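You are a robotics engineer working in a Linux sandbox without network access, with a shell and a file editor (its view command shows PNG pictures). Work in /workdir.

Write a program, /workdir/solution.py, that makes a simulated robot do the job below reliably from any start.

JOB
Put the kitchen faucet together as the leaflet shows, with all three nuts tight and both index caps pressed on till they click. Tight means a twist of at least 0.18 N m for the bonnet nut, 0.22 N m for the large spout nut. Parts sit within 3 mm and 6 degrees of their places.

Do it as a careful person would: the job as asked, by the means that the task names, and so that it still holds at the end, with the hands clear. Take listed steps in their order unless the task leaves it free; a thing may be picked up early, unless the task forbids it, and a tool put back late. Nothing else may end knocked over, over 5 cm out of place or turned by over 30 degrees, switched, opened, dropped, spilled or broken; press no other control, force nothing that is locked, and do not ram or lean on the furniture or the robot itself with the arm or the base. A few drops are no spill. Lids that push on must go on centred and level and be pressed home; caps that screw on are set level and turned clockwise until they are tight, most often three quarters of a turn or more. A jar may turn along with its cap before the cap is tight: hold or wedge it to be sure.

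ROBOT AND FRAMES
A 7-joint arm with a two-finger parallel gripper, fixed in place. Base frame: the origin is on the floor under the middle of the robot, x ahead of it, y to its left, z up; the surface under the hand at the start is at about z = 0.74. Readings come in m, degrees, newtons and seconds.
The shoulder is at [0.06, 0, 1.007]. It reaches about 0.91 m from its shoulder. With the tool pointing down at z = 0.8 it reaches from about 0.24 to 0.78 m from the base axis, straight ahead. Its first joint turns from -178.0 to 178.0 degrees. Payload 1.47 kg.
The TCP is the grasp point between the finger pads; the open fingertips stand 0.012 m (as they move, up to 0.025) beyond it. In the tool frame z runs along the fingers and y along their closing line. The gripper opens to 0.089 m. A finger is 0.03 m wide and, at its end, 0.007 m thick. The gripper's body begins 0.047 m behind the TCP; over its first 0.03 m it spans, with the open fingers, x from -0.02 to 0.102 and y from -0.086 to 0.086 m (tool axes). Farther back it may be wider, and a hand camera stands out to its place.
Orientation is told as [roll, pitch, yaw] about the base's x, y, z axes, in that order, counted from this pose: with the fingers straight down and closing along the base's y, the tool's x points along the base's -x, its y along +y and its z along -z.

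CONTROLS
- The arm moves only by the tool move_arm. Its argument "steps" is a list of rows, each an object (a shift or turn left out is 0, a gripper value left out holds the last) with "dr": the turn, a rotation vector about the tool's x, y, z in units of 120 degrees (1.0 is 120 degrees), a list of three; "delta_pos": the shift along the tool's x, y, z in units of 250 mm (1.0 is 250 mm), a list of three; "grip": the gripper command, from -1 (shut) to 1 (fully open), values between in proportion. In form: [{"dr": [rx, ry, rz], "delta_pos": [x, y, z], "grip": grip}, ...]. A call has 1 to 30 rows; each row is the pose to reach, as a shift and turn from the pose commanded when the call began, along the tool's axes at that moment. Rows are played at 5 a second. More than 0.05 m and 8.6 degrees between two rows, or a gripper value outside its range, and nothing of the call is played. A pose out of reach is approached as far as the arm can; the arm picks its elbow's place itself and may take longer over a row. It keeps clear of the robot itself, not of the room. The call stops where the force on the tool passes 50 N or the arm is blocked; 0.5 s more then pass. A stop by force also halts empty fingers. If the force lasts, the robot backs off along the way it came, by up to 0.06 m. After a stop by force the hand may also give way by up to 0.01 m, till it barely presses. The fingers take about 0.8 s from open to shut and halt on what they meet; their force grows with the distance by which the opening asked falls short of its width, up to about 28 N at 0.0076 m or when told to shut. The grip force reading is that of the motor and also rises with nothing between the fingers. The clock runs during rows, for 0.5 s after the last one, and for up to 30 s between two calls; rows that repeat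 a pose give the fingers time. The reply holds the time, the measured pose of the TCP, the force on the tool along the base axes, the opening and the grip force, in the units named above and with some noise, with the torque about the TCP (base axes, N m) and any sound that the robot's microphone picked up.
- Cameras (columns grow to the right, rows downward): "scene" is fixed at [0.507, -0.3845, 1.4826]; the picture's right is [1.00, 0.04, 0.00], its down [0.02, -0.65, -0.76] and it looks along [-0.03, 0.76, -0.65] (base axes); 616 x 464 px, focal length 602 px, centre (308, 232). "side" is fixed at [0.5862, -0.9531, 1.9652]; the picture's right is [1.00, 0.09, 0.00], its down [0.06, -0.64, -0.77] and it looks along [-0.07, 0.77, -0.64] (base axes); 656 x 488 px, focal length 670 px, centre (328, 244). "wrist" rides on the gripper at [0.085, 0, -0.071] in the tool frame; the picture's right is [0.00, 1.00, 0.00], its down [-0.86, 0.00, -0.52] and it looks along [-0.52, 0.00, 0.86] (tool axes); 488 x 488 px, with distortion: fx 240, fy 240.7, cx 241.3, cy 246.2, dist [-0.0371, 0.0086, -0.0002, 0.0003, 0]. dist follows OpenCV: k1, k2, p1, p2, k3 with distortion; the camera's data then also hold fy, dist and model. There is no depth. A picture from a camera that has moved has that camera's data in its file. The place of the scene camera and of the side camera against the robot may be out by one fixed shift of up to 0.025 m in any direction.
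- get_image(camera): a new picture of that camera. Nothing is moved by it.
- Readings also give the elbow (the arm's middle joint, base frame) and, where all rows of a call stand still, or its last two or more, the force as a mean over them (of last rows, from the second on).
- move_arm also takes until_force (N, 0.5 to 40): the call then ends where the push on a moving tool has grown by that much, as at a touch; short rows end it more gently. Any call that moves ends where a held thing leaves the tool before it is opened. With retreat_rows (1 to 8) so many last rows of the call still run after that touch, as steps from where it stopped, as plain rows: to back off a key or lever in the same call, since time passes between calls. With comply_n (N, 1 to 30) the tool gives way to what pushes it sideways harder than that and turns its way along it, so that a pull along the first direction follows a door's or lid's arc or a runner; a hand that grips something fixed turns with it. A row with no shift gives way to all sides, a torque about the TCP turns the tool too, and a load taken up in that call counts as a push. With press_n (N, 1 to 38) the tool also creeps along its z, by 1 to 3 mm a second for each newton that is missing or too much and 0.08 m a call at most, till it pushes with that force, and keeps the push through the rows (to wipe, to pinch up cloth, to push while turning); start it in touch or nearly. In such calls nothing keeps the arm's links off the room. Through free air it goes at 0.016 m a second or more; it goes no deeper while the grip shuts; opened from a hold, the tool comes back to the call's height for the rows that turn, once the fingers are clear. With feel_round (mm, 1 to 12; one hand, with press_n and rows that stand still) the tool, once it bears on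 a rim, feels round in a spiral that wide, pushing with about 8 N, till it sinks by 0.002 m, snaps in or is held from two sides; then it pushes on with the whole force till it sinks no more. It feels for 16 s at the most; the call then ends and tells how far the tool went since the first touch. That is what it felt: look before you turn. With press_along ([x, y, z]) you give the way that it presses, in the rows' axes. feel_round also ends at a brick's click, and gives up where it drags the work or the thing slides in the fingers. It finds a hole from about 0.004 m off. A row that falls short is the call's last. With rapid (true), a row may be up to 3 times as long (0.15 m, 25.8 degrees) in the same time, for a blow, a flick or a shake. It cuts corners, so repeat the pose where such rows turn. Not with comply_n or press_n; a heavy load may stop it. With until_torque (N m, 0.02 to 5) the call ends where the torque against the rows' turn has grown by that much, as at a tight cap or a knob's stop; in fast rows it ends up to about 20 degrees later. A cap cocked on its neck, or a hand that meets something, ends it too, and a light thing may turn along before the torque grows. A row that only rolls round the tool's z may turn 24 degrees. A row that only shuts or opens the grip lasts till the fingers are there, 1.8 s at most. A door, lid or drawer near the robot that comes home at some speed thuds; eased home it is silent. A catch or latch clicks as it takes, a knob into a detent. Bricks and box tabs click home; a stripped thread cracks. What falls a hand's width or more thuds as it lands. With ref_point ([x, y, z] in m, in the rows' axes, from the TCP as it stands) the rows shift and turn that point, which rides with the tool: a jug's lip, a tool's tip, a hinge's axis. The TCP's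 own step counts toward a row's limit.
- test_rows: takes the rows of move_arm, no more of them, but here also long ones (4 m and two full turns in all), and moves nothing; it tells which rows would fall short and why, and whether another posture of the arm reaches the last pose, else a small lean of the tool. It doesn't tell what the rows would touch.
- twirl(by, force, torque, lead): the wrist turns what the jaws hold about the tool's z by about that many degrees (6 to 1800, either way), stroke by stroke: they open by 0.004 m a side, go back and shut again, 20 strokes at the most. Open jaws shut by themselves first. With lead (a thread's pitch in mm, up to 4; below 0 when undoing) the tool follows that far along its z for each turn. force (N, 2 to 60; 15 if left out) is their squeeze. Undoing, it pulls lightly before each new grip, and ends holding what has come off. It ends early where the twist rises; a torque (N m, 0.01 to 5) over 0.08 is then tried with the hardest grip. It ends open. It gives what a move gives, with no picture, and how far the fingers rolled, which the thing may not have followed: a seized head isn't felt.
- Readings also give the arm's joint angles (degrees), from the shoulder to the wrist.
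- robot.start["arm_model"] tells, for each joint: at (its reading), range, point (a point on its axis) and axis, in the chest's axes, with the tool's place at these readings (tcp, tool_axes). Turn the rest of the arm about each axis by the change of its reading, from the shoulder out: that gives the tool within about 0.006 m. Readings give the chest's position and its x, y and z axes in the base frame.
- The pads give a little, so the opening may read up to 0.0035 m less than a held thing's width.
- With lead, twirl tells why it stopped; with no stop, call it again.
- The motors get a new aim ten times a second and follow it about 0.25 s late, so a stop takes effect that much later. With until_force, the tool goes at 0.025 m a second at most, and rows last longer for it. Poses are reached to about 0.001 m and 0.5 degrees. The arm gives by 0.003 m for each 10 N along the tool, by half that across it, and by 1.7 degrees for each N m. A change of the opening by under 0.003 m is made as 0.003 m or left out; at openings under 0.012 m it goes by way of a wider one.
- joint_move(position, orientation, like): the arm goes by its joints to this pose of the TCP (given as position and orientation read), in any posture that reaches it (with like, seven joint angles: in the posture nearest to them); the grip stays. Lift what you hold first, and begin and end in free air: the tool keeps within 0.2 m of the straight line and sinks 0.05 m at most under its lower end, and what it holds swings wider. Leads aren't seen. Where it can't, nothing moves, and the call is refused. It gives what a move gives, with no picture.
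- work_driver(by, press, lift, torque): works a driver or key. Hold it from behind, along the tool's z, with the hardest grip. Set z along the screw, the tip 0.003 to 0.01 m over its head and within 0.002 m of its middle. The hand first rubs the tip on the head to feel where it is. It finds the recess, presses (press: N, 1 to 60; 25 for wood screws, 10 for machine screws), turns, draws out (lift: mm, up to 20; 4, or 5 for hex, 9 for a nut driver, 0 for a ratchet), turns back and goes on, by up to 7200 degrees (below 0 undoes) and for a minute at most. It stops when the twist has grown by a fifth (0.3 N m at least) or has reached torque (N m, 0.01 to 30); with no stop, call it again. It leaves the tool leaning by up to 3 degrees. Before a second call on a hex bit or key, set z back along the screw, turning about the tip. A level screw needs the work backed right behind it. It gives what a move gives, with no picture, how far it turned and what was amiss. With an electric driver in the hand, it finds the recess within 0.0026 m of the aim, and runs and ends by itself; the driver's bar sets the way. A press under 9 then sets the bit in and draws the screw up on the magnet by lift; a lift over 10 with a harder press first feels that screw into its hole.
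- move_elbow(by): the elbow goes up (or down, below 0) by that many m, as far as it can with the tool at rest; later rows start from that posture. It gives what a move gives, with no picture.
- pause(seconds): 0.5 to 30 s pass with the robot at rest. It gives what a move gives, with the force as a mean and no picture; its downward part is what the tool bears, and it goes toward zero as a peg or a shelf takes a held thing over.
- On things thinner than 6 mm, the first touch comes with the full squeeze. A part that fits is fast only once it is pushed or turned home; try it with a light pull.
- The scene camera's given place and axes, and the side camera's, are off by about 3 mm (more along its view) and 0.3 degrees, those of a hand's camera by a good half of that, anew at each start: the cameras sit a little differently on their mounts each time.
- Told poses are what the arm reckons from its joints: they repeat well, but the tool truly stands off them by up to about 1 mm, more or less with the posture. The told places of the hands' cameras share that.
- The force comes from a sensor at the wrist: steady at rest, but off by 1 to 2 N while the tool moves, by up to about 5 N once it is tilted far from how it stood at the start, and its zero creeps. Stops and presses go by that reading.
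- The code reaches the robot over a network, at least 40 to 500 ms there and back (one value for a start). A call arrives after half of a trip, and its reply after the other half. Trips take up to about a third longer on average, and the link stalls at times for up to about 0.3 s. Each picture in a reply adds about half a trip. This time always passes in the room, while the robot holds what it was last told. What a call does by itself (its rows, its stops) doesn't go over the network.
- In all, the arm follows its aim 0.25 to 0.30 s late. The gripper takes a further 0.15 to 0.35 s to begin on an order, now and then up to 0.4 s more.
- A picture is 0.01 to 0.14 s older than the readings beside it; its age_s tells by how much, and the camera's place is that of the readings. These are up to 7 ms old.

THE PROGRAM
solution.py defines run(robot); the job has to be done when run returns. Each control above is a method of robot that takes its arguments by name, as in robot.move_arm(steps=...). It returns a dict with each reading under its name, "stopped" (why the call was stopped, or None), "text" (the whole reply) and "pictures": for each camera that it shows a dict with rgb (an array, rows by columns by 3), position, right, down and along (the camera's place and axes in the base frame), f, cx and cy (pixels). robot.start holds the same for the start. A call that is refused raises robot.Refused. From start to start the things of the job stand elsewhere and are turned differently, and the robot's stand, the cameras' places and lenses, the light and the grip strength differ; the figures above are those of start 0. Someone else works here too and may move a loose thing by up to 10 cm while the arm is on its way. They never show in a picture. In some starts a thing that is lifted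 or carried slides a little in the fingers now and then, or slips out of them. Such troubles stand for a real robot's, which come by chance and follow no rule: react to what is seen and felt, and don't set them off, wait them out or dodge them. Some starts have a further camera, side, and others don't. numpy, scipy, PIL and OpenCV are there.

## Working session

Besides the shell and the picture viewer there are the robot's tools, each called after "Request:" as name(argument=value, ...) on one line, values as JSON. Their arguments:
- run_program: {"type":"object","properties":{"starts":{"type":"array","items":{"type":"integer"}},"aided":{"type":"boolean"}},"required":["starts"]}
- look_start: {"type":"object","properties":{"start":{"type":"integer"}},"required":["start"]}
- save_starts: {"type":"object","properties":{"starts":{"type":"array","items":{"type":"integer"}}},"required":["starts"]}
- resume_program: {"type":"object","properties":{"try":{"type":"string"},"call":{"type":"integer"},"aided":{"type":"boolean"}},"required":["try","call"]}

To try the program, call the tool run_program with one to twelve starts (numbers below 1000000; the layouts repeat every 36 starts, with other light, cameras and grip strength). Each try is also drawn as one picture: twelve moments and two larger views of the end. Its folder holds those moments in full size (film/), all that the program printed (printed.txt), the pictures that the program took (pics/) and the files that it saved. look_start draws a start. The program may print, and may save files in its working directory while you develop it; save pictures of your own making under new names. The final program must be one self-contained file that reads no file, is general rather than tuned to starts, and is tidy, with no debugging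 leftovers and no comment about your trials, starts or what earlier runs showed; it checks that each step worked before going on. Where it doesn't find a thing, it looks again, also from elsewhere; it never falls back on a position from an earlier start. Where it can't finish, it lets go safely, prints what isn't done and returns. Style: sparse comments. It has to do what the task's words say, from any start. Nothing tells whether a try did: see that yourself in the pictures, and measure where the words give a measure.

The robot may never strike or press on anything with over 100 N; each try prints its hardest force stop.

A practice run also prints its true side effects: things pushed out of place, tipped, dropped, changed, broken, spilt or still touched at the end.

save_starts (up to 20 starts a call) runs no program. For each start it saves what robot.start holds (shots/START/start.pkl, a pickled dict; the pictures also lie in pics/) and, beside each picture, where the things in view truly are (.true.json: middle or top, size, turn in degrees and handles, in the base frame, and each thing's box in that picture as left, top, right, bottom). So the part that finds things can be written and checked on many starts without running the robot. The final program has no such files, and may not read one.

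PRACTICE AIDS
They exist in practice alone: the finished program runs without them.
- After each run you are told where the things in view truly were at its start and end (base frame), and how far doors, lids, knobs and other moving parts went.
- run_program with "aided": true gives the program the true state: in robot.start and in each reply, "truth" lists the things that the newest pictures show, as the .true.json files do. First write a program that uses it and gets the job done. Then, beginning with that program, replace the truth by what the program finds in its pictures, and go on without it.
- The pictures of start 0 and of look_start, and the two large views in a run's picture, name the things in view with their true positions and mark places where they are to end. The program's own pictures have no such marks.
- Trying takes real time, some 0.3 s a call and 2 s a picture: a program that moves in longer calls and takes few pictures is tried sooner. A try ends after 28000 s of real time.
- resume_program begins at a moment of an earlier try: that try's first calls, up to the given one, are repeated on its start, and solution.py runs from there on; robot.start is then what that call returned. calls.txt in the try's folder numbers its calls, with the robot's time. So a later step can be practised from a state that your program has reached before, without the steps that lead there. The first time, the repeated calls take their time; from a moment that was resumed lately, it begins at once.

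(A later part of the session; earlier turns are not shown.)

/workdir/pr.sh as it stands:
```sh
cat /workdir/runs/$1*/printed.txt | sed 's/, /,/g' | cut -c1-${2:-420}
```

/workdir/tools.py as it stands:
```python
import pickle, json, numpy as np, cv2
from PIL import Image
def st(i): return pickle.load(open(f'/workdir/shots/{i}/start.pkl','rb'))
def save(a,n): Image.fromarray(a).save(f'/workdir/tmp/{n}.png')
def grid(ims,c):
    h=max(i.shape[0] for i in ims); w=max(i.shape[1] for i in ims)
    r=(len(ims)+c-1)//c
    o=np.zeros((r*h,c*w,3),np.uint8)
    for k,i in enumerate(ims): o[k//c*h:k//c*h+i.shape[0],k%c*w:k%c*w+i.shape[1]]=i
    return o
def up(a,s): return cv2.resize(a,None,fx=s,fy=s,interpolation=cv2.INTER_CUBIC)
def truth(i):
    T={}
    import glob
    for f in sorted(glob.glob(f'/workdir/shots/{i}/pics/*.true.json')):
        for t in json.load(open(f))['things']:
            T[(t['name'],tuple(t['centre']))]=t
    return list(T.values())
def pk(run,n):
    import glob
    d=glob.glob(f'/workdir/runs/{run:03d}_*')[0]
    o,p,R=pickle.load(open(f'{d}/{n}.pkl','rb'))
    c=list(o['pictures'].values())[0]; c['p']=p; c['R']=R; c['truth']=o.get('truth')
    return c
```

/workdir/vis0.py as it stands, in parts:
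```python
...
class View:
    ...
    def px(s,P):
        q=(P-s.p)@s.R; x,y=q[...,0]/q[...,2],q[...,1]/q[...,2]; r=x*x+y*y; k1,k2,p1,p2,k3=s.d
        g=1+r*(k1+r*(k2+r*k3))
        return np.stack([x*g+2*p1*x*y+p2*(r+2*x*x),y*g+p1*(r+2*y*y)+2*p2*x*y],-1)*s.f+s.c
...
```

```bash
cd /workdir; ./pr.sh 013 420 | head -26; python -c "
from tools import *
from vis0 import *
ims=[]
for k in range(6):
    c=pk(13,'h%d'%k); v=View(c); u=v.px(c['p']+[0,0,.11]).astype(int)
    im=np.pad(c['rgb'],((200,200),(200,200),(0,0)))[u[1]+200-170:u[1]+200+150,u[0]+200-160:u[0]+200+160]
    ims.append(up(im,2))
save(grid(ims,3),'a')
"
```

```text
 | t 503.3 p [0.5343,0.329,0.9783] o [3.3,58.8,177.5] F [0.4,-0.6,-1.8] T [0.12,0.05,0.08] w 0.0195 27.8 ['mean force: [0.59,-0.6,-1.72]']
move_elbow{'by': 0.3} | t 504.9 p [0.534,0.3294,0.9789] o [3.3,58.8,177.5] F [0.8,-0.6,-1.4] T [0.12,0.13,0.08] w 0.0195 27.9 ['out of reach,approached as far as the arm can: row 1']
[112.   14.6 -71.1 124.7 -74.4  30.8 111.5] [0.0719,0.1021,1.2861]
go [0.534  0.3294 0.9649] {} | t 506.0 p [0.5346,0.3291,0.9643] o [3.3,58.8,177.5] F [0.3,-0.8,-1.9] T [0.13,0.04,0.11] w 0.0195 27.9 []
move_arm{'press_n': 4,'comply_n': 1.5} | t 509.1 p [0.5347,0.329,0.9557] o [3.4,58.8,177.6] F [0.6,-1.2,0.7] T [0.11,0.08,0.13] w 0.0195 27.8 ['mean force: [0.34,-0.87,0.52]']
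   truth [('gooseneck spout',[0.508,0.287,0.941],-41.0,2,[0.83,1.053])]
move_arm{'press_n': 10,'feel_round': 6} | t 517.9 p [0.5328,0.3323,0.922] o [2.3,58.5,176.7] F [0.3,-0.9,-0.4] T [0.07,0.11,0.05] w 0.0195 27.8 ['mean force: [0.26,-1.1,4.52]','the tool went since the first touch: [-0.0017,0.0033,-0.0337]','stopped in row 10: it sank and bears again,or is held from two sides; the commanded pose is now the measured one']
   truth [('gooseneck spout',[0.505,0.291,0.907],-41.0,1,[0.797,1.018])]
move_arm{'press_n': 8,'comply_n': 1.5} | t 521.2 p [0.5323,0.3319,0.9219] o [1.9,58.8,176.3] F [0.5,-1.6,5.2] T [0.12,0.06,0.07] w 0.0195 28.0 ['mean force: [-0.34,-1.83,5.4]']
   truth [('gooseneck spout',[0.505,0.29,0.907],-42.0,1,[0.797,1.017])]
move_arm{'press_n': 12,'comply_n': 1.5} | t 524.7 p [0.5324,0.3318,0.9218] o [1.7,58.7,176.0] F [0.2,-1.4,10.1] T [0.25,-0.02,0.12] w 0.0195 27.9 ['mean force: [-0.1,-1.53,9.67]']
   truth [('gooseneck spout',[0.505,0.29,0.907],-42.0,1,[0.797,1.017])]
move_arm{'press_n': 16,'comply_n': 1.5} | t 528.0 p [0.5328,0.3315,0.9218] o [1.4,58.5,175.8] F [0.3,-1.7,13.4] T [0.21,-0.08,0.07] w 0.0195 28.5 ['mean force: [-0.21,-1.79,13.37]']
   truth [('gooseneck spout',[0.505,0.29,0.907],-42.0,1,[0.797,1.017])]
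move_arm{'press_n': 20,'comply_n': 1.5} | t 531.5 p [0.5326,0.3312,0.9217] o [1.0,58.6,175.4] F [-0.6,-2.0,19.2] T [0.23,-0.05,0.05] w 0.0195 28.1 ['mean force: [-0.24,-1.97,17.87]']
   truth [('gooseneck spout',[0.505,0.29,0.906],-42.0,0,[0.797,1.016])]
move_arm{'press_n': 25,'comply_n': 1.5} | t 534.8 p [0.5324,0.3303,0.9217] o [0.4,58.6,174.9] F [1.0,-0.9,22.2] T [0.33,-0.03,0.06] w 0.0195 27.9 ['mean force: [0.2,-1.61,22.39]']
   truth [('gooseneck spout',[0.505,0.289,0.906],-42.0,0,[0.797,1.015])]
move_arm{'press_n': 30,'comply_n': 1.5} | t 538.2 p [0.5324,0.3305,0.9209] o [0.6,59.1,175.1] F [1.1,-1.4,27.4] T [0.37,-0.14,0.04] w 0.0195 28.0 ['mean force: [0.7,-1.51,27.47]']
   truth [('gooseneck spout',[0.505,0.289,0.906],-42.0,0,[0.797,1.015])]
move_arm{'press_n': 1,'comply_n': 1} | t 541.6 p [0.5323,0.3315,0.9215] o [2.5,58.1,177.2] F [1.4,1.5,-0.4] T [0.38,-0.04,0.1] w 0.0195 27.9 ['mean force: [2.89,1.36,1.6]']
grip 0.050 | t 543.1 p [0.5323,0.3307,0.9203] o [3.4,58.1,177.9] F [0.9,-0.4,0.4] T [0.05,0.13,0.05] w 0.0495 0.0 ['mean force: [0.76,-0.16,0.58]']
   truth [('gooseneck spout',[0.503,0.284,0.904],-42.0,3,[0.791,1.016])]
go [0.4647 0.3379 0.9625] {} | t 544.7 p [0.4652,0.3382,0.9625] o [3.3,58.1,178.0] F [0.8,-0.5,0.2] T [0.05,0.1,0.05] w 0.0495 0.2 []
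   truth [('gooseneck spout',[0.503,0.284,0.904],-42.0,3,[0.791,1.016])]
go [0.4152 0.2382 1.0625] {} | t 547.5 p [0.4154,0.2379,1.0632] o [2.8,57.8,177.4] F [0.6,-0.7,0.5] T [0.07,0.14,0.08] w 0.0495 0.1 []
```

View /workdir/tmp/a.png

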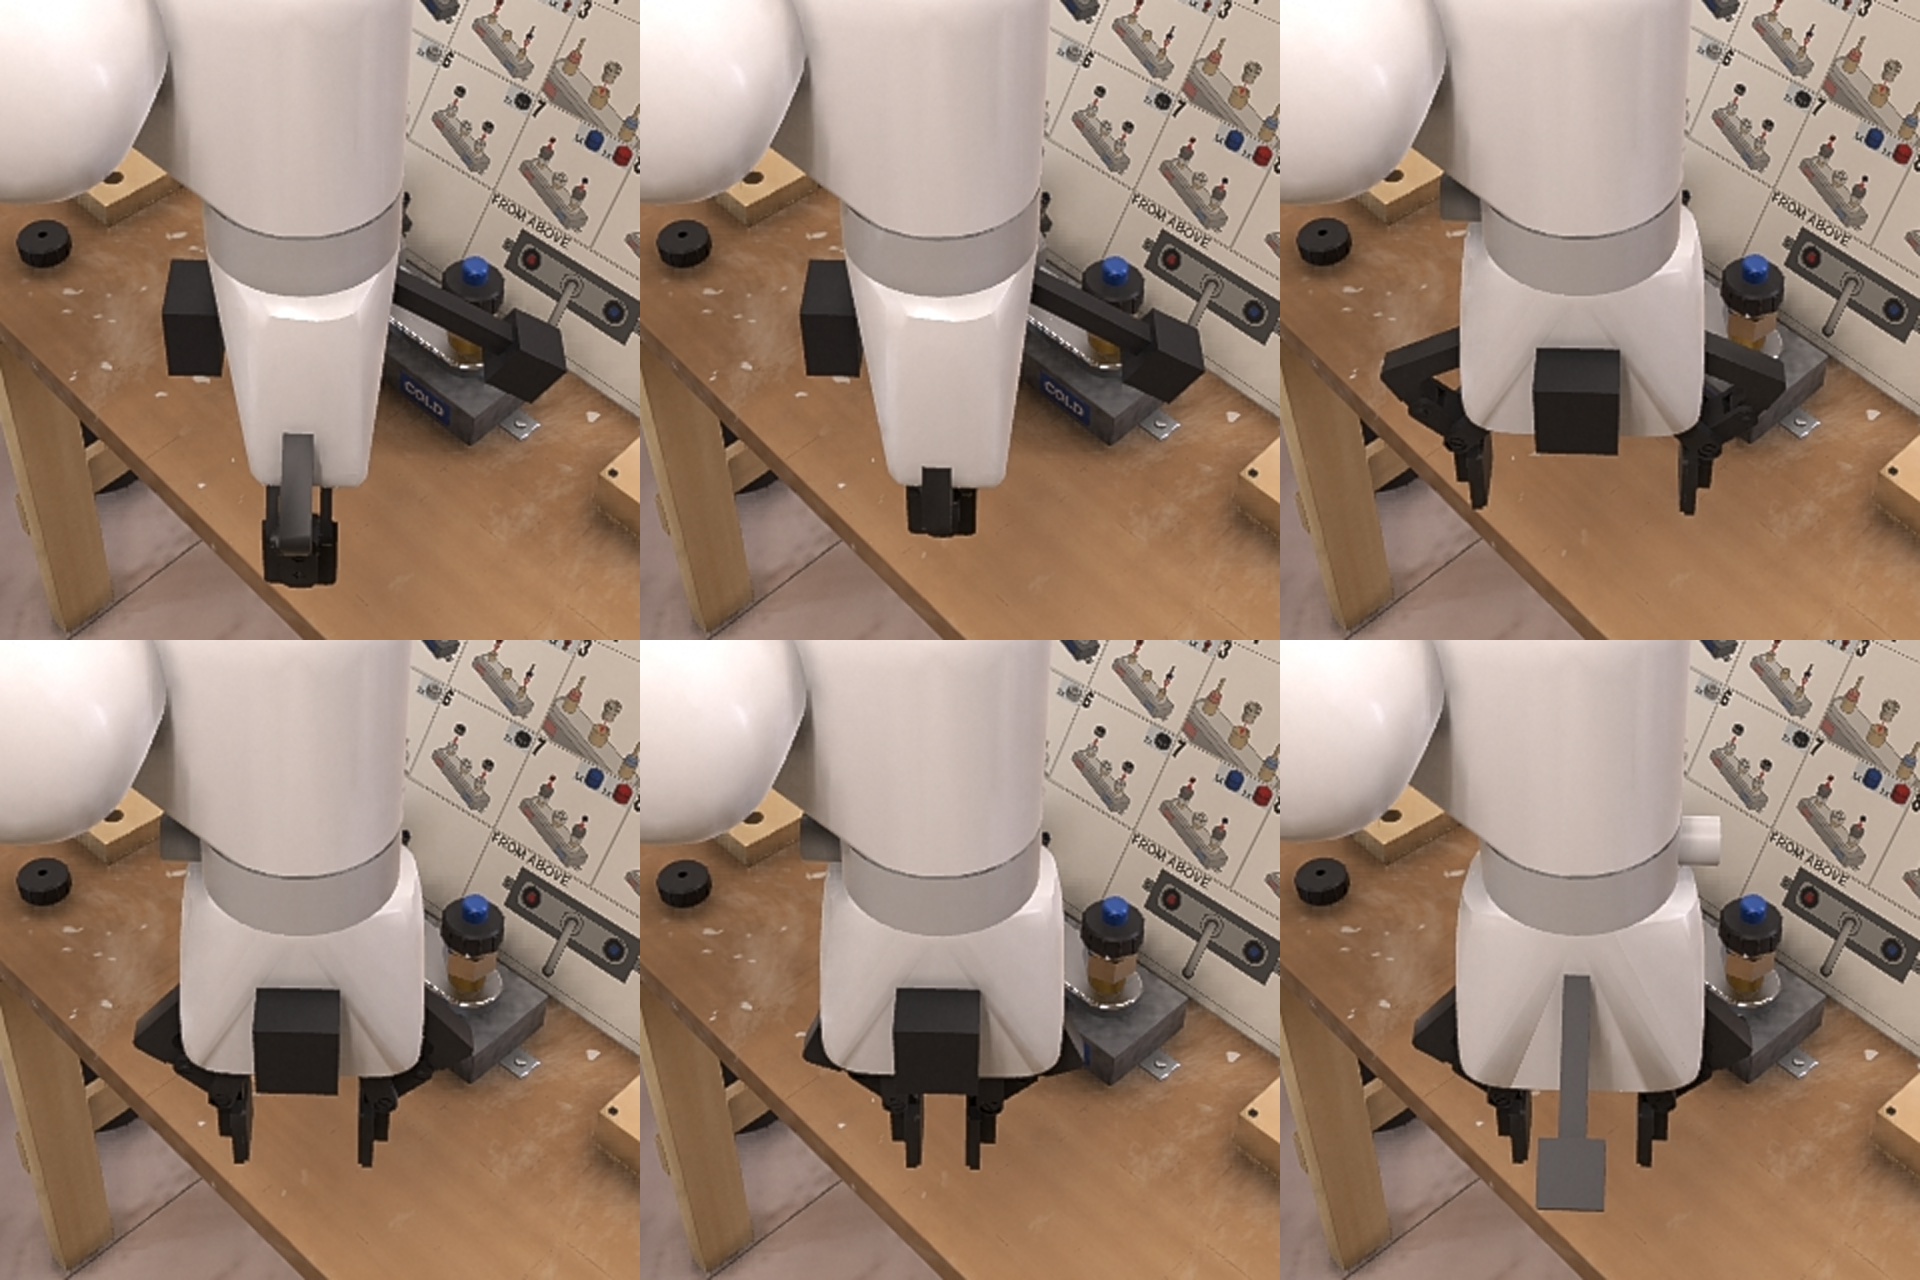

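```bash
cd /workdir; ls runs/013_start0/film; python -c "
from tools import *
a=pk(13,'s7')['rgb']; b=pk(13,'sc')['rgb']
save(grid([up(a[160:400,130:400],3),up(b[130:330,240:440],4)],2),'a')
"; python - <<'E'
import json
d=json.load(open('/workdir/shots/0/pics/000_scene.true.json')) if __import__('os').path.exists('/workdir/shots/0/pics/000_scene.true.json') else None
print(d.keys() if d else __import__('os').listdir('/workdir/shots/0/pics'))
for t in d['things']:
    if 'goose' in t['name'] or 'leaf' in t['name']: print(t)
print({k:v for k,v in d.items() if k!='things'})
E
```

```text
00_393s.png
01_416s.png
02_462s.png
03_489s.png
04_502s.png
05_531s.png
06_552s.png
07_555s.png
08_559s.png
09_561s.png
10_570s.png
11_570s.png
dict_keys(['time_s', 'things'])
{'name': 'gooseneck spout', 'centre': [0.71, 0.101, 0.852], 'size': [0.03, 0.138, 0.218], 'yaw': -45.0, 'tilt': 2, 'foot_top_z': [0.741, 0.963], 'box': [439, 286, 514, 378]}
{'name': 'faucet leaflet', 'centre': [0.677, 0.431, 0.873], 'size': [0.42, 0.193, 0.265], 'yaw': -45.0, 'tilt': 0, 'foot_top_z': [0.74, 1.005], 'box': [299, 64, 577, 338]}
{'time_s': 0.0}
```

View /workdir/tmp/a.png

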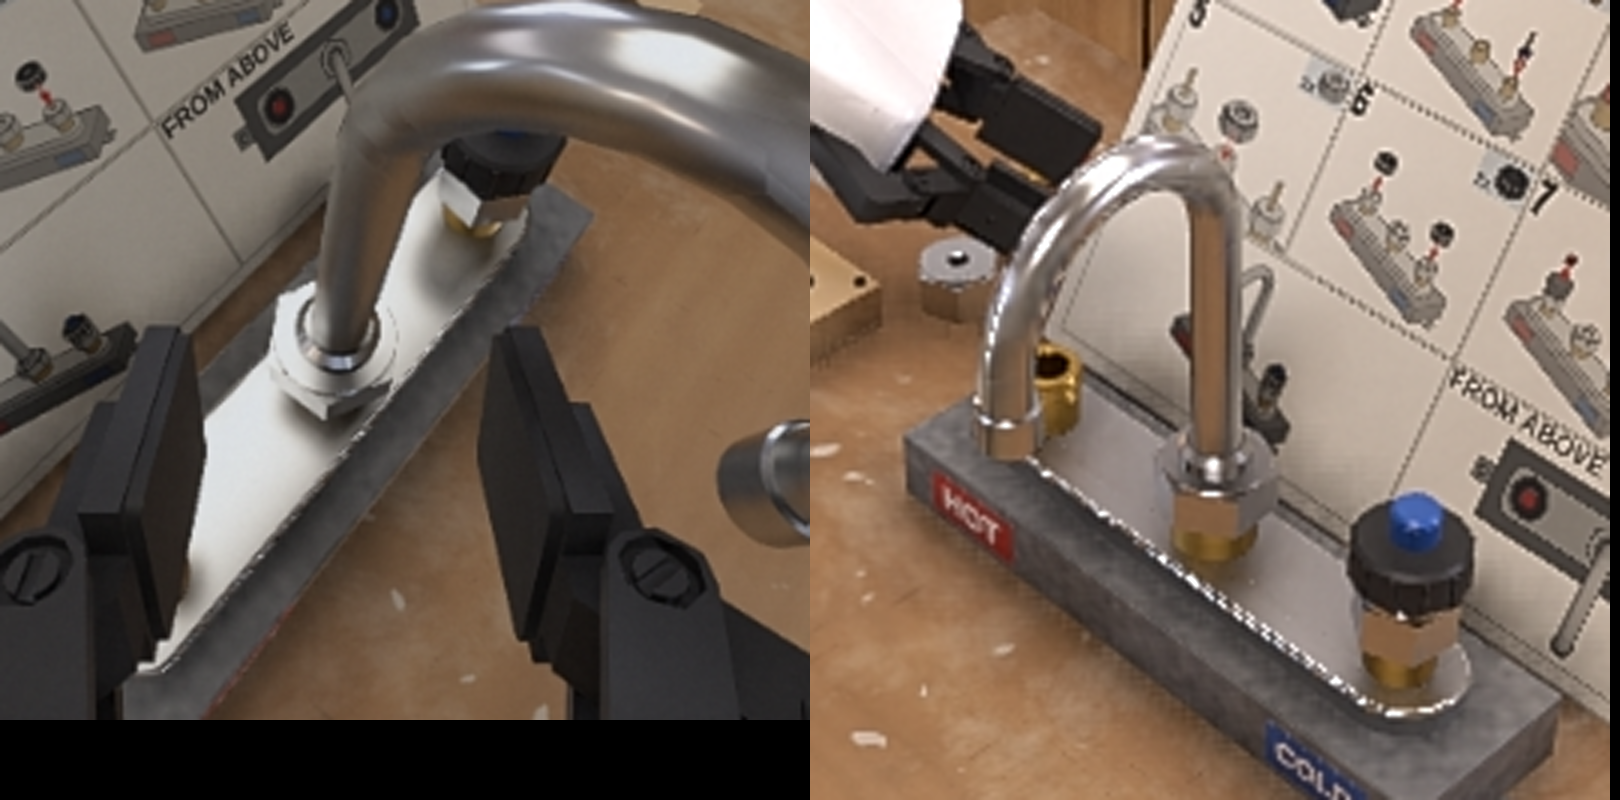

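```bash
cd /workdir; python -c "
from tools import *
ims=[cv2.resize(st(i)['pictures']['scene']['rgb'],(492,370),interpolation=cv2.INTER_AREA) for i in [1,3,5,8,11,14,17,18,21,22,26,29,31,32,34,35]]
save(grid(ims,4),'a')
import numpy as np
for i in range(36):
    s=st(i); S=[t for t in truth(i) if 'goose' in t['name']][0]; y=np.radians(S['yaw']); R=np.array([[np.cos(y),np.sin(y)],[-np.sin(y),np.cos(y)]])
    m=(np.array([-0.28,0.04]))@R+S['centre'][:2]
    print(i,S['yaw'],m.round(3),np.round(s['position'],2),np.round(s['orientation']),np.round(s['chest position'],3),sep=' ',end=' || ' if i%2==0 else '\n')
"
```

```text
0 -45.0 [0.54  0.327] [0.31 0.31 1.01] [0. 0. 0.] [-0.    -0.     1.007] || 1 -45.0 [0.61  0.257] [ 0.41 -0.    1.07] [0. 0. 0.] [-0.    -0.     1.007]
2 -45.0 [0.61  0.327] [0.2  0.32 1.02] [0. 0. 0.] [0.    0.    1.007] || 3 -45.0 [0.61  0.327] [0.4  0.27 1.05] [0. 0. 0.] [ 0.    -0.     1.007]
4 -45.0 [0.398 0.398] [-0.05  0.51  1.08] [0. 0. 0.] [ 0.    -0.     1.007] || 5 -45.0 [0.61  0.186] [0.33 0.37 1.12] [0. 0. 0.] [-0.    -0.     1.007]
6 -45.0 [0.575 0.292] [0.39 0.02 1.09] [0. 0. 0.] [0.    0.    1.007] || 7 -45.0 [0.61  0.257] [0.18 0.36 1.08] [0. 0. 0.] [0.    0.    1.007]
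8 -45.0 [0.575 0.363] [0.29 0.27 1.04] [0. 0. 0.] [0.    0.    1.007] || 9 -45.0 [0.54  0.398] [0.1  0.35 1.1 ] [0. 0. 0.] [0.    0.    1.007]
10 -45.0 [0.646 0.221] [0.3  0.34 1.09] [0. 0. 0.] [0.    0.    1.007] || 11 -45.0 [0.54  0.398] [0.17 0.42 1.01] [0. 0. 0.] [0.    0.    1.007]
12 -45.0 [0.575 0.433] [0.38 0.2  1.07] [0. 0. 0.] [-0.     0.     1.007] || 13 -45.0 [0.54  0.327] [0.44 0.2  1.08] [-0.  0.  0.] [0.    0.    1.007]
14 -45.0 [0.646 0.221] [0.44 0.19 1.01] [0. 0. 0.] [-0.    -0.     1.007] || 15 -45.0 [0.504 0.363] [0.27 0.38 1.08] [ 0.  0. -0.] [0.    0.    1.007]
16 -45.0 [0.54  0.257] [ 0.45 -0.11  1.04] [ 0. -0.  0.] [0.    0.    1.007] || 17 -45.0 [0.575 0.363] [0.37 0.27 1.11] [ 0. -0.  0.] [0.    0.    1.007]
18 -45.0 [0.681 0.327] [0.24 0.37 1.06] [0. 0. 0.] [-0.     0.     1.007] || 19 -45.0 [0.646 0.292] [0.38 0.11 1.11] [ 0.  0. -0.] [ 0.    -0.     1.007]
20 -45.0 [0.646 0.363] [0.45 0.01 1.06] [0. 0. 0.] [ 0.    -0.     1.007] || 21 -90.0 [0.614 0.05 ] [0.47 0.06 1.08] [-0. -0.  0.] [-0.     0.     1.007]
22 0.0 [0.45  0.514] [0.03 0.46 1.06] [0. 0. 0.] [-0.    -0.     1.007] || 23 -45.0 [0.61  0.398] [0.36 0.15 1.04] [0. 0. 0.] [-0.    -0.     1.007]
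24 -45.0 [0.504 0.292] [0.48 0.04 1.06] [0. 0. 0.] [ 0.    -0.     1.007] || 25 -45.0 [0.54  0.257] [0.44 0.3  1.01] [ 0.  0. -0.] [-0.     0.     1.007]
26 -45.0 [0.681 0.257] [0.39 0.02 1.05] [ 0.  0. -0.] [-0.     0.     1.007] || 27 -45.0 [0.575 0.433] [0.46 0.17 1.05] [ 0.  0. -0.] [0.    0.    1.007]
28 -45.0 [0.646 0.292] [0.15 0.37 1.03] [0. 0. 0.] [-0.     0.     1.007] || 29 -45.0 [0.61  0.257] [ 0.41 -0.08  1.05] [ 0.  0. -0.] [-0.     0.     1.007]
30 -45.0 [0.54  0.327] [0.39 0.03 1.11] [-0.  0. -0.] [ 0.    -0.     1.007] || 31 -45.0 [0.646 0.363] [0.13 0.38 1.01] [0. 0. 0.] [-0.    -0.     1.007]
32 -90.0 [0.614 0.25 ] [0.39 0.01 1.06] [ 0.  0. -0.] [0.    0.    1.007] || 33 -45.0 [0.61  0.327] [0.14 0.39 1.1 ] [0. 0. 0.] [0.    0.    1.007]
34 -45.0 [0.61  0.257] [0.21 0.4  1.04] [ 0. -0.  0.] [-0.     0.     1.007] || 35 -45.0 [0.646 0.292] [ 0.5  -0.05  1.03] [0. 0. 0.] [ 0.    -0.     1.007]
```

View /workdir/tmp/a.png

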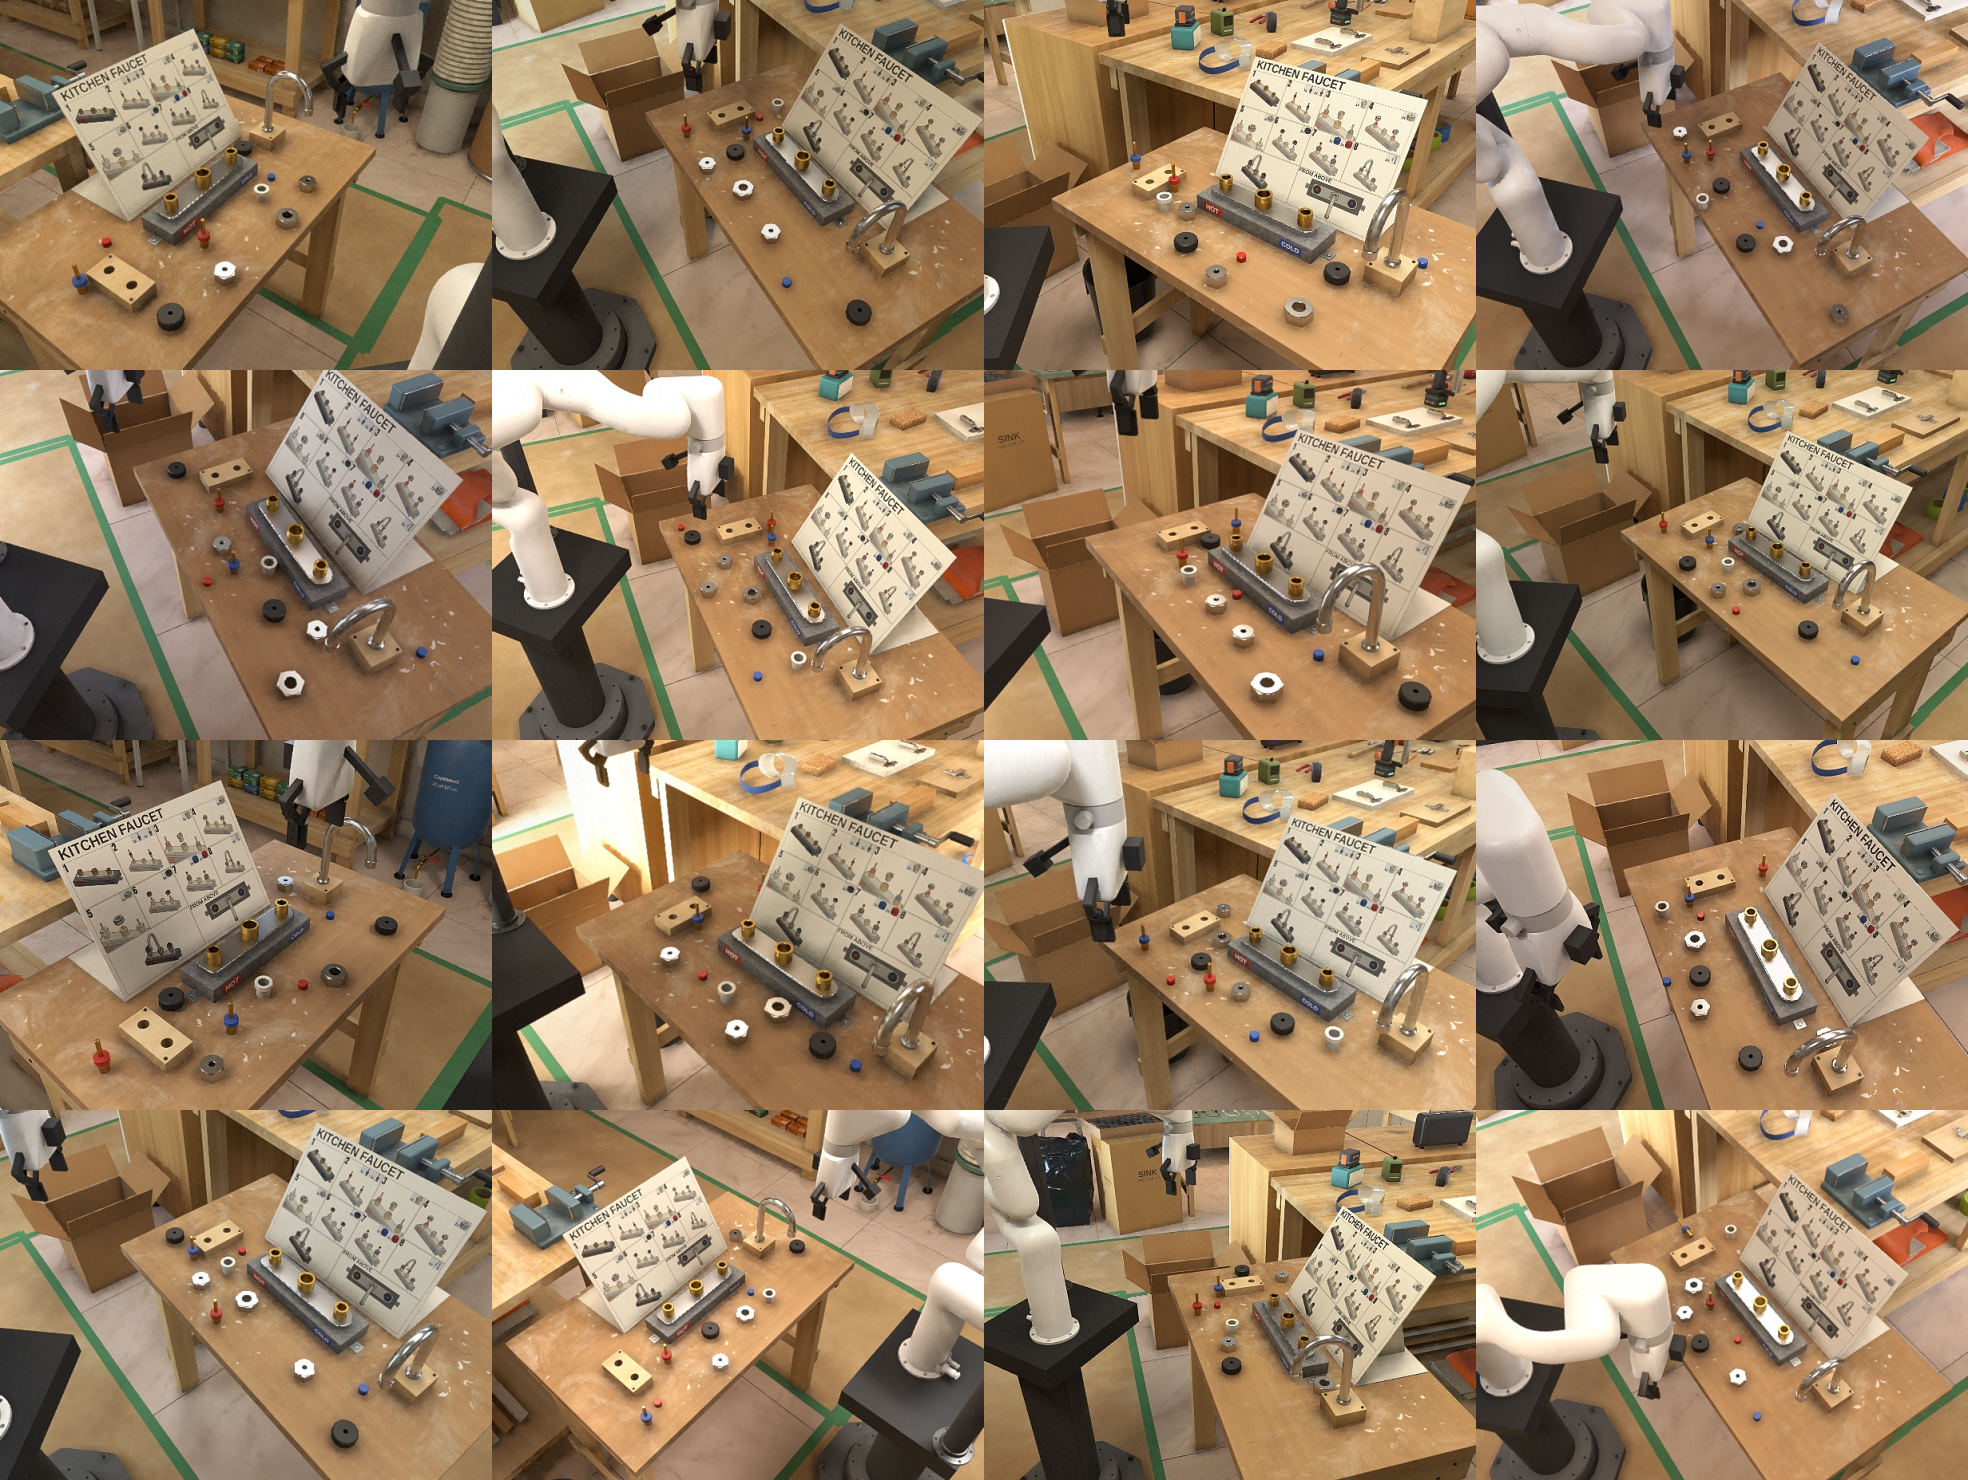

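```bash
cd /workdir; mkdir -p src; cat > src/a_base.py <<'E'
"""Assembles the kitchen faucet: cartridges, bushing, nuts, knobs, caps, spout."""
import itertools

import cv2
import numpy as np
from scipy.ndimage import map_coordinates, maximum_filter
from scipy.optimize import least_squares
from scipy.spatial.transform import Rotation

UP = np.array([0.0, 0.0, 1.0])
TOOL_AT_ZERO = np.diag([-1.0, 1.0, -1.0])
SHOULDER = np.array([0.06, 0.0, 1.007])
OPEN = 0.089


class Failed(Exception):
    """A step didn't work; it may be tried again."""


def unit(v):
    return v / np.linalg.norm(v, axis=-1, keepdims=True)


def spin(axis, degrees):
    return Rotation.from_rotvec(np.multiply.outer(degrees, axis), degrees=True).as_matrix()


def heading(v):
    return np.degrees(np.arctan2(v[..., 1], v[..., 0]))


def wrap(degrees, period=360):
    return (degrees + period / 2) % period - period / 2


def lean(axis):
    return np.degrees(np.arccos(np.clip(axis[2], -1, 1)))


def ring(radius, z=0.0, n=36):
    a = np.arange(n) * 2 * np.pi / n
    return np.c_[radius * np.cos(a), radius * np.sin(a), np.full(n, z)]


def hand_axes(azimuth, tilt):
    """Tool axes with the camera toward the azimuth and the fingers tilted the same way."""
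    return spin(UP, azimuth) @ np.diag([1.0, -1.0, -1.0]) @ spin([0, 1, 0], tilt)


def tip_reach(width):
    """How far the fingertips stand beyond the TCP."""
    return np.sqrt(0.055 ** 2 - (width / 2 - 0.009) ** 2) - 0.030


class Frame:
    def __init__(self, p, R=np.eye(3)):
        self.p, self.R = np.array(p, float), np.array(R, float)

    def out(self, points):
        return np.asarray(points) @ self.R.T + self.p

    def into(self, points):
        return (np.asarray(points) - self.p) @ self.R

    def __matmul__(self, other):
        return Frame(self.out(other.p), self.R @ other.R)

    def inverse(self):
        return Frame(-self.p @ self.R, self.R.T)

    def shifted(self, by):
        return Frame(self.p + by, self.R)

    def turned(self, rotation, about):
        return Frame(about + rotation @ (self.p - about), rotation @ self.R)

    @property
    def axis(self):
        return self.R[:, 2]

    @property
    def yaw(self):
        return heading(self.R[:, 0])
E
cat > d1.py <<'E'
from tools import *
import sys,time
exec(open('src/a_base.py').read())
from vis0 import View
def deck_truth(i):
    S=[t for t in truth(i) if 'goose' in t['name']][0]; y=np.radians(S['yaw']); R=np.array([[np.cos(y),np.sin(y)],[-np.sin(y),np.cos(y)]])
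    return (np.array([-0.28,0.04]))@R+S['centre'][:2],S['yaw']
def guess(v):
    L=np.log(cv2.GaussianBlur(v.rgb.astype('f4'),(0,0),1)+8)
    r,b=L[...,0]-L[...,1],L[...,1]-L[...,2]
    step=.004; g=np.arange(-1,1,step); X,Y=np.meshgrid(g,g)
    def flat(m,z):
        P=np.stack([X,Y,np.full_like(X,z)],-1); u=v.px(P).astype('f4'); u[(P-v.p)@v.R[:,2]<.05]=-9
        return cv2.remap(m,u[...,0],u[...,1],cv2.INTER_LINEAR)
    brass=cv2.GaussianBlur(flat(np.clip(b-np.maximum(r-.3,0)*2,0,1.2),.80),(0,0),1.5)
    grey=cv2.GaussianBlur(flat(np.clip(.6-np.hypot(r,b),0,1),.78),(0,0),1.5)
    spot=brass-cv2.GaussianBlur(brass,(0,0),7)
    ys,xs=np.nonzero((spot==maximum_filter(spot,7))&(spot>.08))
    P=np.c_[g[xs],g[ys]]; out=[]
    at=lambda m,Q: map_coordinates(m,((Q+1)/step)[...,::-1].reshape(-1,2).T,order=1).reshape(Q.shape[:-1])
    yaw=np.arange(0,180,2.); d=np.c_[np.cos(np.radians(yaw)),np.sin(np.radians(yaw))]
    for p in P:
        s=at(spot,p+d[:,None]*np.array([-.1016,0,.1016])[:,None]).min(1)*at(grey,p+d[:,None]*np.array([-.06,-.045,.045,.06])[:,None]).mean(1)
        k=s.argmax(); out.append((s[k],p,yaw[k]))
    return sorted(out,key=lambda o:-o[0])
for i in range(36):
    s=st(i); m,y=deck_truth(i); line='%d'%i
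    for cam in('scene','side'):
        o=guess(View(s['pictures'][cam]))
        line+=' | %.3f %.3f e %.0f %.0f'%(o[0][0],o[1][0],np.linalg.norm(o[0][1]-m)*1e3,wrap(o[0][2]-y,180))
    print(line,end='\n' if i%2 else '   ||  ')
E
python d1.py
```

```text
0 | 0.226 0.148 e 13 1 | 0.218 0.175 e 13 -1   ||  1 | 0.176 0.130 e 11 1 | 0.166 0.029 e 15 1
2 | 0.178 0.096 e 11 3 | 0.176 0.043 e 10 -1   ||  3 | 0.218 0.097 e 5 -1 | 0.227 0.045 e 37 1
4 | 0.228 0.042 e 17 1 | 0.241 0.096 e 15 1   ||  5 | 0.199 0.106 e 12 1 | 0.136 0.074 e 18 1
6 | 0.156 0.058 e 16 -1 | 0.157 0.053 e 5 -1   ||  7 | 0.203 0.131 e 12 -1 | 0.208 0.041 e 20 -1
8 | 0.204 0.154 e 26 -1 | 0.140 0.036 e 43 -1   ||  9 | 0.200 0.157 e 13 -1 | 0.146 0.031 e 14 1
10 | 0.200 0.092 e 25 -1 | 0.237 0.144 e 18 -1   ||  11 | 0.161 0.030 e 31 1 | 0.199 0.034 e 7 -1
12 | 0.194 0.029 e 11 1 | 0.188 0.048 e 17 -1   ||  13 | 0.206 0.054 e 7 1 | 0.138 0.103 e 20 1
14 | 0.149 0.077 e 21 -1 | 0.161 0.028 e 20 -1   ||  15 | 0.191 0.161 e 6 -1 | 0.166 0.047 e 21 1
16 | 0.127 0.033 e 22 -1 | 0.191 0.039 e 15 1   ||  17 | 0.162 0.063 e 17 -1 | 0.198 0.098 e 8 -1
18 | 0.217 0.118 e 11 1 | 0.104 0.031 e 28 -1   ||  19 | 0.206 0.119 e 21 1 | 0.088 0.055 e 18 -1
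20 | 0.124 0.086 e 18 -1 | 0.220 0.126 e 13 1   ||  21 | 0.234 0.055 e 19 0 | 0.195 0.112 e 12 0
22 | 0.171 0.079 e 12 -2 | 0.153 0.084 e 8 -2   ||  23 | 0.168 0.040 e 22 -3 | 0.161 0.082 e 11 -1
24 | 0.100 0.058 e 13 1 | 0.076 0.052 e 18 3   ||  25 | 0.258 0.072 e 14 1 | 0.161 0.098 e 21 1
26 | 0.217 0.131 e 19 1 | 0.130 0.111 e 16 -1   ||  27 | 0.141 0.031 e 42 -1 | 0.157 0.046 e 20 -1
28 | 0.175 0.057 e 7 -1 | 0.174 0.032 e 7 -1   ||  29 | 0.141 0.043 e 20 -1 | 0.188 0.040 e 6 1
30 | 0.155 0.039 e 11 -1 | 0.180 0.174 e 23 -1   ||  31 | 0.207 0.057 e 10 3 | 0.216 0.145 e 11 -1
32 | 0.155 0.039 e 27 -2 | 0.124 0.114 e 17 0   ||  33 | 0.200 0.177 e 7 1 | 0.234 0.060 e 21 1
34 | 0.044 0.038 e 328 39 | 0.171 0.106 e 11 -1   ||  35 | 0.247 0.060 e 26 1 | 0.188 0.103 e 17 1
```

```bash
cd /workdir; cat > src/d_space.py <<'E'


# ---------------------------------------------------------------- free space
# A hand pose for planning is (x, y, z, azimuth, tilt); the closing line stays level.

def pose_of(point, azimuth, tilt):
    radial = heading(point - SHOULDER)
    return np.r_[point, radial + wrap(azimuth - radial), tilt]


def tool_at(pose):
    return Frame(pose[:3], hand_axes(pose[3], pose[4]))


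def moved(pose, by):
    return pose + np.r_[by, 0, 0]


def between(a, b, step=0.008, angle=3.0):
    span = max(np.linalg.norm((b - a)[:3]) / step, np.abs(b - a)[3:].sum() / angle)
    return np.linspace(a, b, int(span) + 2)


def hand_balls(width):
    """The gripper, its camera and the flange as rows of x, y, z, radius."""
    tip, half = tip_reach(width), width / 2
    finger = [(x, half + 0.0035, tip - z, 0.004) for x in (-0.012, -0.004, 0.004, 0.012) for z in (0.0035, 0.011)]
    finger += [(x, half + 0.007, tip - z, 0.0075) for x in (-0.009, 0, 0.009) for z in (0.022, 0.035)]
    finger += [(0, half + 0.014, tip - 0.05, 0.016), (0, half + 0.025, tip - 0.07, 0.016),
               (0, half + 0.03, tip - 0.088, 0.014), (0, 0.034, -0.066, 0.022), (0, 0.011, -0.066, 0.022),
               (0, 0.025, -0.095, 0.031), (0, 0.018, -0.125, 0.04)]
    body = [(0, 0, -0.165, 0.052), (0, 0, -0.205, 0.05), (0, 0, -0.25, 0.058), (-0.043, 0, -0.092, 0.024),
            (-0.043, 0, -0.115, 0.024), (0.09, 0, -0.079, 0.024), (0.055, 0, -0.105, 0.014)]
    return np.r_[finger, np.array(finger) * [1, -1, 1, 1], body]


def wrist_of(poses):
    along = hand_axes(poses[:, 3], poses[:, 4])[:, :, 2]
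    flange = poses[:, :3] - 0.247 * along
    inward = SHOULDER - flange
    return flange + 0.076 * unit(inward - (inward * along).sum(1)[:, None] * along)


def spare_reach(poses):
    """How much farther the arm could stretch; below zero where it can't take the pose."""
    stretch = np.linalg.norm(wrist_of(poses) - SHOULDER, axis=1)
    swing = np.abs(poses[:, 3] - heading(poses[:, :3] - SHOULDER))
    return np.where((swing <= 140) & (stretch > 0.22), 0.640 - stretch, -1.0)


def forearm_balls(poses):
    upper, fore = 0.2976, 0.3511
    wrist = wrist_of(poses)
    stretch = np.linalg.norm(wrist - SHOULDER, axis=1)[:, None]
    out = (wrist - SHOULDER) / stretch
    along = (stretch ** 2 + upper ** 2 - fore ** 2) / (2 * stretch)
    rise = np.sqrt(np.maximum(upper ** 2 - along ** 2, 0))
    elbow = SHOULDER + along * out + rise * unit(UP - out[:, 2:] * out)
    centres = wrist[:, None] + np.array([0, 0.2, 0.4])[:, None] * (elbow - wrist)[:, None]
    return centres, np.array([0.068, 0.06, 0.06])


class Solid:
    """A box, or with two half sizes a cylinder, about the origin of a frame."""

    def __init__(self, frame, *half):
        self.frame, self.half = frame, np.array(half)

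    def distance(self, points):
        q = np.abs(self.frame.into(points))
        if len(self.half) == 2:
            q = np.stack([np.hypot(q[..., 0], q[..., 1]), q[..., 2]], -1)
        q -= self.half
        return np.linalg.norm(np.maximum(q, 0), axis=-1) + np.minimum(q.max(-1), 0)


class Space:
    """Room for the hand at one opening, with what it carries, among solids."""

    def __init__(self, solids, width, load=None, floor=-1.0):
        self.solids, self.floor = solids, floor
        self.balls = hand_balls(width) if load is None else np.r_[hand_balls(width), load]

    def clearance(self, poses, enough=0.03):
        poses = np.atleast_2d(poses)
        axes = hand_axes(poses[:, 3], poses[:, 4])
        hand = poses[:, None, :3] + self.balls[:, :3] @ axes.transpose(0, 2, 1)
        arm, arm_radii = forearm_balls(poses)
        centres, radii = np.concatenate([hand, arm], 1), np.r_[self.balls[:, 3], arm_radii]
        gap = np.full(len(poses), enough)
        for solid in self.solids:
            near = solid.distance(centres[:, 0]) < 0.55
            if near.any():
                gap[near] = np.minimum(gap[near], (solid.distance(centres[near]) - radii).min(1))
        usable = (spare_reach(poses) > 0) & ((centres[..., 2] - radii).min(1) > self.floor)
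        return np.where(usable, gap, -1.0)

    def route(self, start, goal, rng, margin=0.018):
        """Poses to pass on the way to the goal, found by growing a tree from each end."""
        ends = np.array([start, goal])
        allowed = np.minimum(self.clearance(ends) - 0.002, margin)

        def free(a, b):
            poses = between(a, b, 0.015, 5.0)
            away = np.linalg.norm(poses[:, None, :3] - ends[:, :3], axis=2)
            return (self.clearance(poses) >= np.minimum((allowed + 0.2 * away).min(1), margin)).all()

        if free(start, goal):
            return [goal]
        weights = np.array([1, 1, 1, 0.002, 0.003])
        trees = [[[start]], [[goal]]]
        for attempt in range(900):
            point = start[:3] + rng.uniform(-0.1, 1.1) * (goal - start)[:3] + rng.normal(0, 0.03 + attempt / 4000, 3)
            point[2] = rng.uniform(ends[:, 2].min(), min(ends[:, 2].max() + 0.04 + attempt / 400, 1.2))
            turn = start[3:] + rng.uniform(0, 1, 2) * (goal - start)[3:] + rng.normal(0, min(attempt / 4, 30), 2)
            via = np.r_[point, turn[0], np.clip(turn[1], -50, 62)]
            if self.clearance(via)[0] < margin:
                continue
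            grown = []
            for tree in trees:
                nearest = min(tree, key=lambda path: np.linalg.norm((path[-1] - via) * weights))
                if free(nearest[-1], via):
                    tree.append(nearest + [via])
                    grown.append(tree[-1])
            if len(grown) == 2:
                rest, path = grown[0][1:] + grown[1][-2::-1], [start]
                while rest:
                    k = next((k for k in range(len(rest) - 1, 0, -1) if free(path[-1], rest[k])), 0)
                    path.append(rest[k])
                    rest = rest[k + 1:]
                return path[1:]
        raise Failed('no free way for the hand')
E
cat > src/e_arm.py <<'E'


# ---------------------------------------------------------------- the arm

class Arm:
    def __init__(self, robot):
        self.robot = robot
        self.note(robot.start)

    def note(self, reply):
        turn = Rotation.from_euler('xyz', reply['orientation'], degrees=True).as_matrix()
        self.tool = Frame(reply['position'], turn @ TOOL_AT_ZERO)
        self.force, self.torque = np.array(reply['force']), np.array(reply['ft_torque'])
        self.width, self.joints = reply['width'], np.array(reply['joint angles'])
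        self.stopped, self.text = reply['stopped'], reply['text']

    @property
    def pose(self):
        across = self.tool.R[:, 1]
        ahead = np.cross(UP, across)
        tilt = np.degrees(np.arctan2(self.tool.axis @ ahead, -self.tool.axis[2]))
        return pose_of(self.tool.p, heading(ahead), tilt)

    def play(self, frames, **options):
        """Passes through tool frames until they are done or the arm is stopped."""
        for first in range(0, len(frames), 30):
            rows = []
            for frame in frames[first:first + 30]:
                step = self.tool.inverse() @ frame
                rows.append({'delta_pos': (step.p / 0.25).tolist(),
                             'dr': (Rotation.from_matrix(step.R).as_rotvec(degrees=True) / 120).tolist()})
            self.note(self.robot.move_arm(steps=rows, **options))
            if self.stopped or 'out of reach' in self.text:
                break

    def glide(self, goal, step=0.02, **options):
        """Goes straight to a tool frame."""
        shift = goal.p - self.tool.p
        turn = Rotation.from_matrix(goal.R @ self.tool.R.T).as_rotvec(degrees=True)
        n = int(max(np.linalg.norm(shift) / step, np.linalg.norm(turn) / 6)) + 1
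        frames = [Frame(self.tool.p + shift * k / n, spin(turn, k / n) @ self.tool.R) for k in range(1, n + 1)]
        self.play(frames + frames[-1:], **options)

    def follow(self, path):
        for goal in path:
            self.play([tool_at(pose) for pose in between(self.pose, goal, 0.04, 7.0)[1:]])
            if self.stopped:
                raise Failed(f'the arm was stopped: {self.stopped}')
            if np.linalg.norm(self.tool.p - goal[:3]) > 0.006 or np.abs(self.pose - goal)[3:].max() > 3:
                raise Failed('the arm fell short')

    def grip(self, width):
        self.note(self.robot.move_arm(steps=[{'grip': float(np.clip(2 * width / OPEN - 1, -1, 1))}]))

    def press(self, force, rows=10, **options):
        down = (-UP @ self.tool.R).tolist()
        self.note(self.robot.move_arm(steps=[{}] * rows, press_n=force, press_along=down, **options))

    def rest(self):
        self.note(self.robot.pause(seconds=0.5))

    def elbow_up(self, pose):
        tool = tool_at(pose)
        radial = heading(tool.p - SHOULDER)
        angles = Rotation.from_matrix(tool.R @ TOOL_AT_ZERO).as_euler('xyz', degrees=True)
        like = [float(radial), 0, 0, 110, 0, 80, float(radial - pose[3])]
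        self.note(self.robot.joint_move(position=tool.p.tolist(), orientation=angles.tolist(), like=like))

    def picture(self, camera='wrist'):
        return self.robot.get_image(camera=camera)['pictures'][camera]
E
cat > build.sh <<'E'
#!/bin/bash
cd /workdir; cat src/*.py > core.py
E
chmod +x build.sh; ./build.sh
cat > dev.py <<'E'
import sys; sys.path.insert(0,'/workdir')
from core import *
def true_deck(T):
    S=[t for t in T if 'goose' in t['name']][0]; R=spin(UP,S['yaw'])
    return Frame(np.r_[(R@[-0.279,0.04,0]+S['centre'])[:2],.74],R)
E
cat > solution.py <<'E'
import sys; sys.path.insert(0,'/workdir')
from dev import *
import pickle,time
SIGHT=unit(np.array([-.3,0,.95])); EYE=np.array([.085,0,-.071])
def run(robot):
    t0=time.time()
    arm=Arm(robot); T=robot.start['truth']; deck=true_deck(T); rng=np.random.default_rng(0)
    data={'deck':(deck.p,deck.R),'truth':T,'views':[]}
    def snap(tag):
        o=robot.get_image(camera='wrist'); c=o['pictures']['wrist']; c['p'],c['R'],c['truth'],c['tag'],c['w'],c['q']=arm.tool.p,arm.tool.R,o['truth'],tag,arm.width,arm.joints
        data['views'].append(c)
    arm.glide(arm.tool.shifted([0,0,1.14-arm.tool.p[2]]),.04)
    h=heading(arm.tool.p-SHOULDER); arm.elbow_up(pose_of(np.r_[(SHOULDER+spin(UP,h)@[.4,0,0])[:2],1.14],h,0))
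    S=lambda c,*h,R=np.eye(3): Solid(deck@Frame(c,R),*h)
    def look(space,target,dist,swing,tilt,tag):
        C=[]
        for sw in range(-120,121,15):
            for t in range(0,61,10):
                for d in (1,1.15,1.3,1.5):
                    az=heading(target-SHOULDER)+sw; R=hand_axes(az,t)
                    C.append(np.r_[pose_of(target-R@(SIGHT*dist*d+EYE),az,t),abs(sw-swing)/60+abs(t-tilt)/30+(d-1)*3])
        C=np.array(C); ok=space.clearance(C[:,:5])>.02
        if not ok.any(): print('none',tag); return
        q=C[ok][C[ok,5].argmin(),:5]
        try: arm.follow(space.route(arm.pose,q,rng))
        except Failed as e: print(tag,e,q.round(3),arm.pose.round(3),arm.joints,arm.text[-200:]); return
        snap(tag)
    high=Space([],OPEN,floor=1.015)
    look(high,deck.out([0,0,.07]),.36,0,10,'s')
    for x,y,sw,t in [(-.3,.05,0,20),(-.28,-.12,0,10),(0,-.12,0,10),(.28,-.12,0,10),(.3,.06,0,25),(.2,0,70,20),(-.2,0,-70,20)]:
        look(high,deck.out([x,y,0]),.4,sw,t,'s')
    a=np.degrees(np.arctan(.68))
    solids=[S([0,.17,.13],.27,.015,.17,R=spin([1,0,0],-a)),S([0,0,0],.16,.05,.085),S([.28,-.04,.11],.02,.075,.115),S([.28,.015,0],.04,.04,.04),S([-.31,-.03,0],.04,.07,.04),S([0,0,-.05],1,1,.05)]
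    near=Space(solids,OPEN,floor=.825)
    for x,sw,t in [(-.05,0,0),(-.05,-90,0),(0,0,45),(.05,90,0),(.05,0,10)]:
        look(near,deck.out([x,0,.078]),.19,sw,t,'p')
    for t in sorted([t for t in T if 'leaf' not in t['name']],key=lambda t:deck.into(t['centre'])[0]):
        c=np.array(t['centre'])
        look(near,c,.2 if 'goose' not in t['name'] else .28,0,0,'c'); 
        if 'goose' in t['name']: look(near,c,.25,-50,50,'g'); look(near,c,.25,50,50,'g')
    pickle.dump(data,open('data.pkl','wb')); print('done',time.time()-t0,arm.joints)
E
```

```text
(no output)
```

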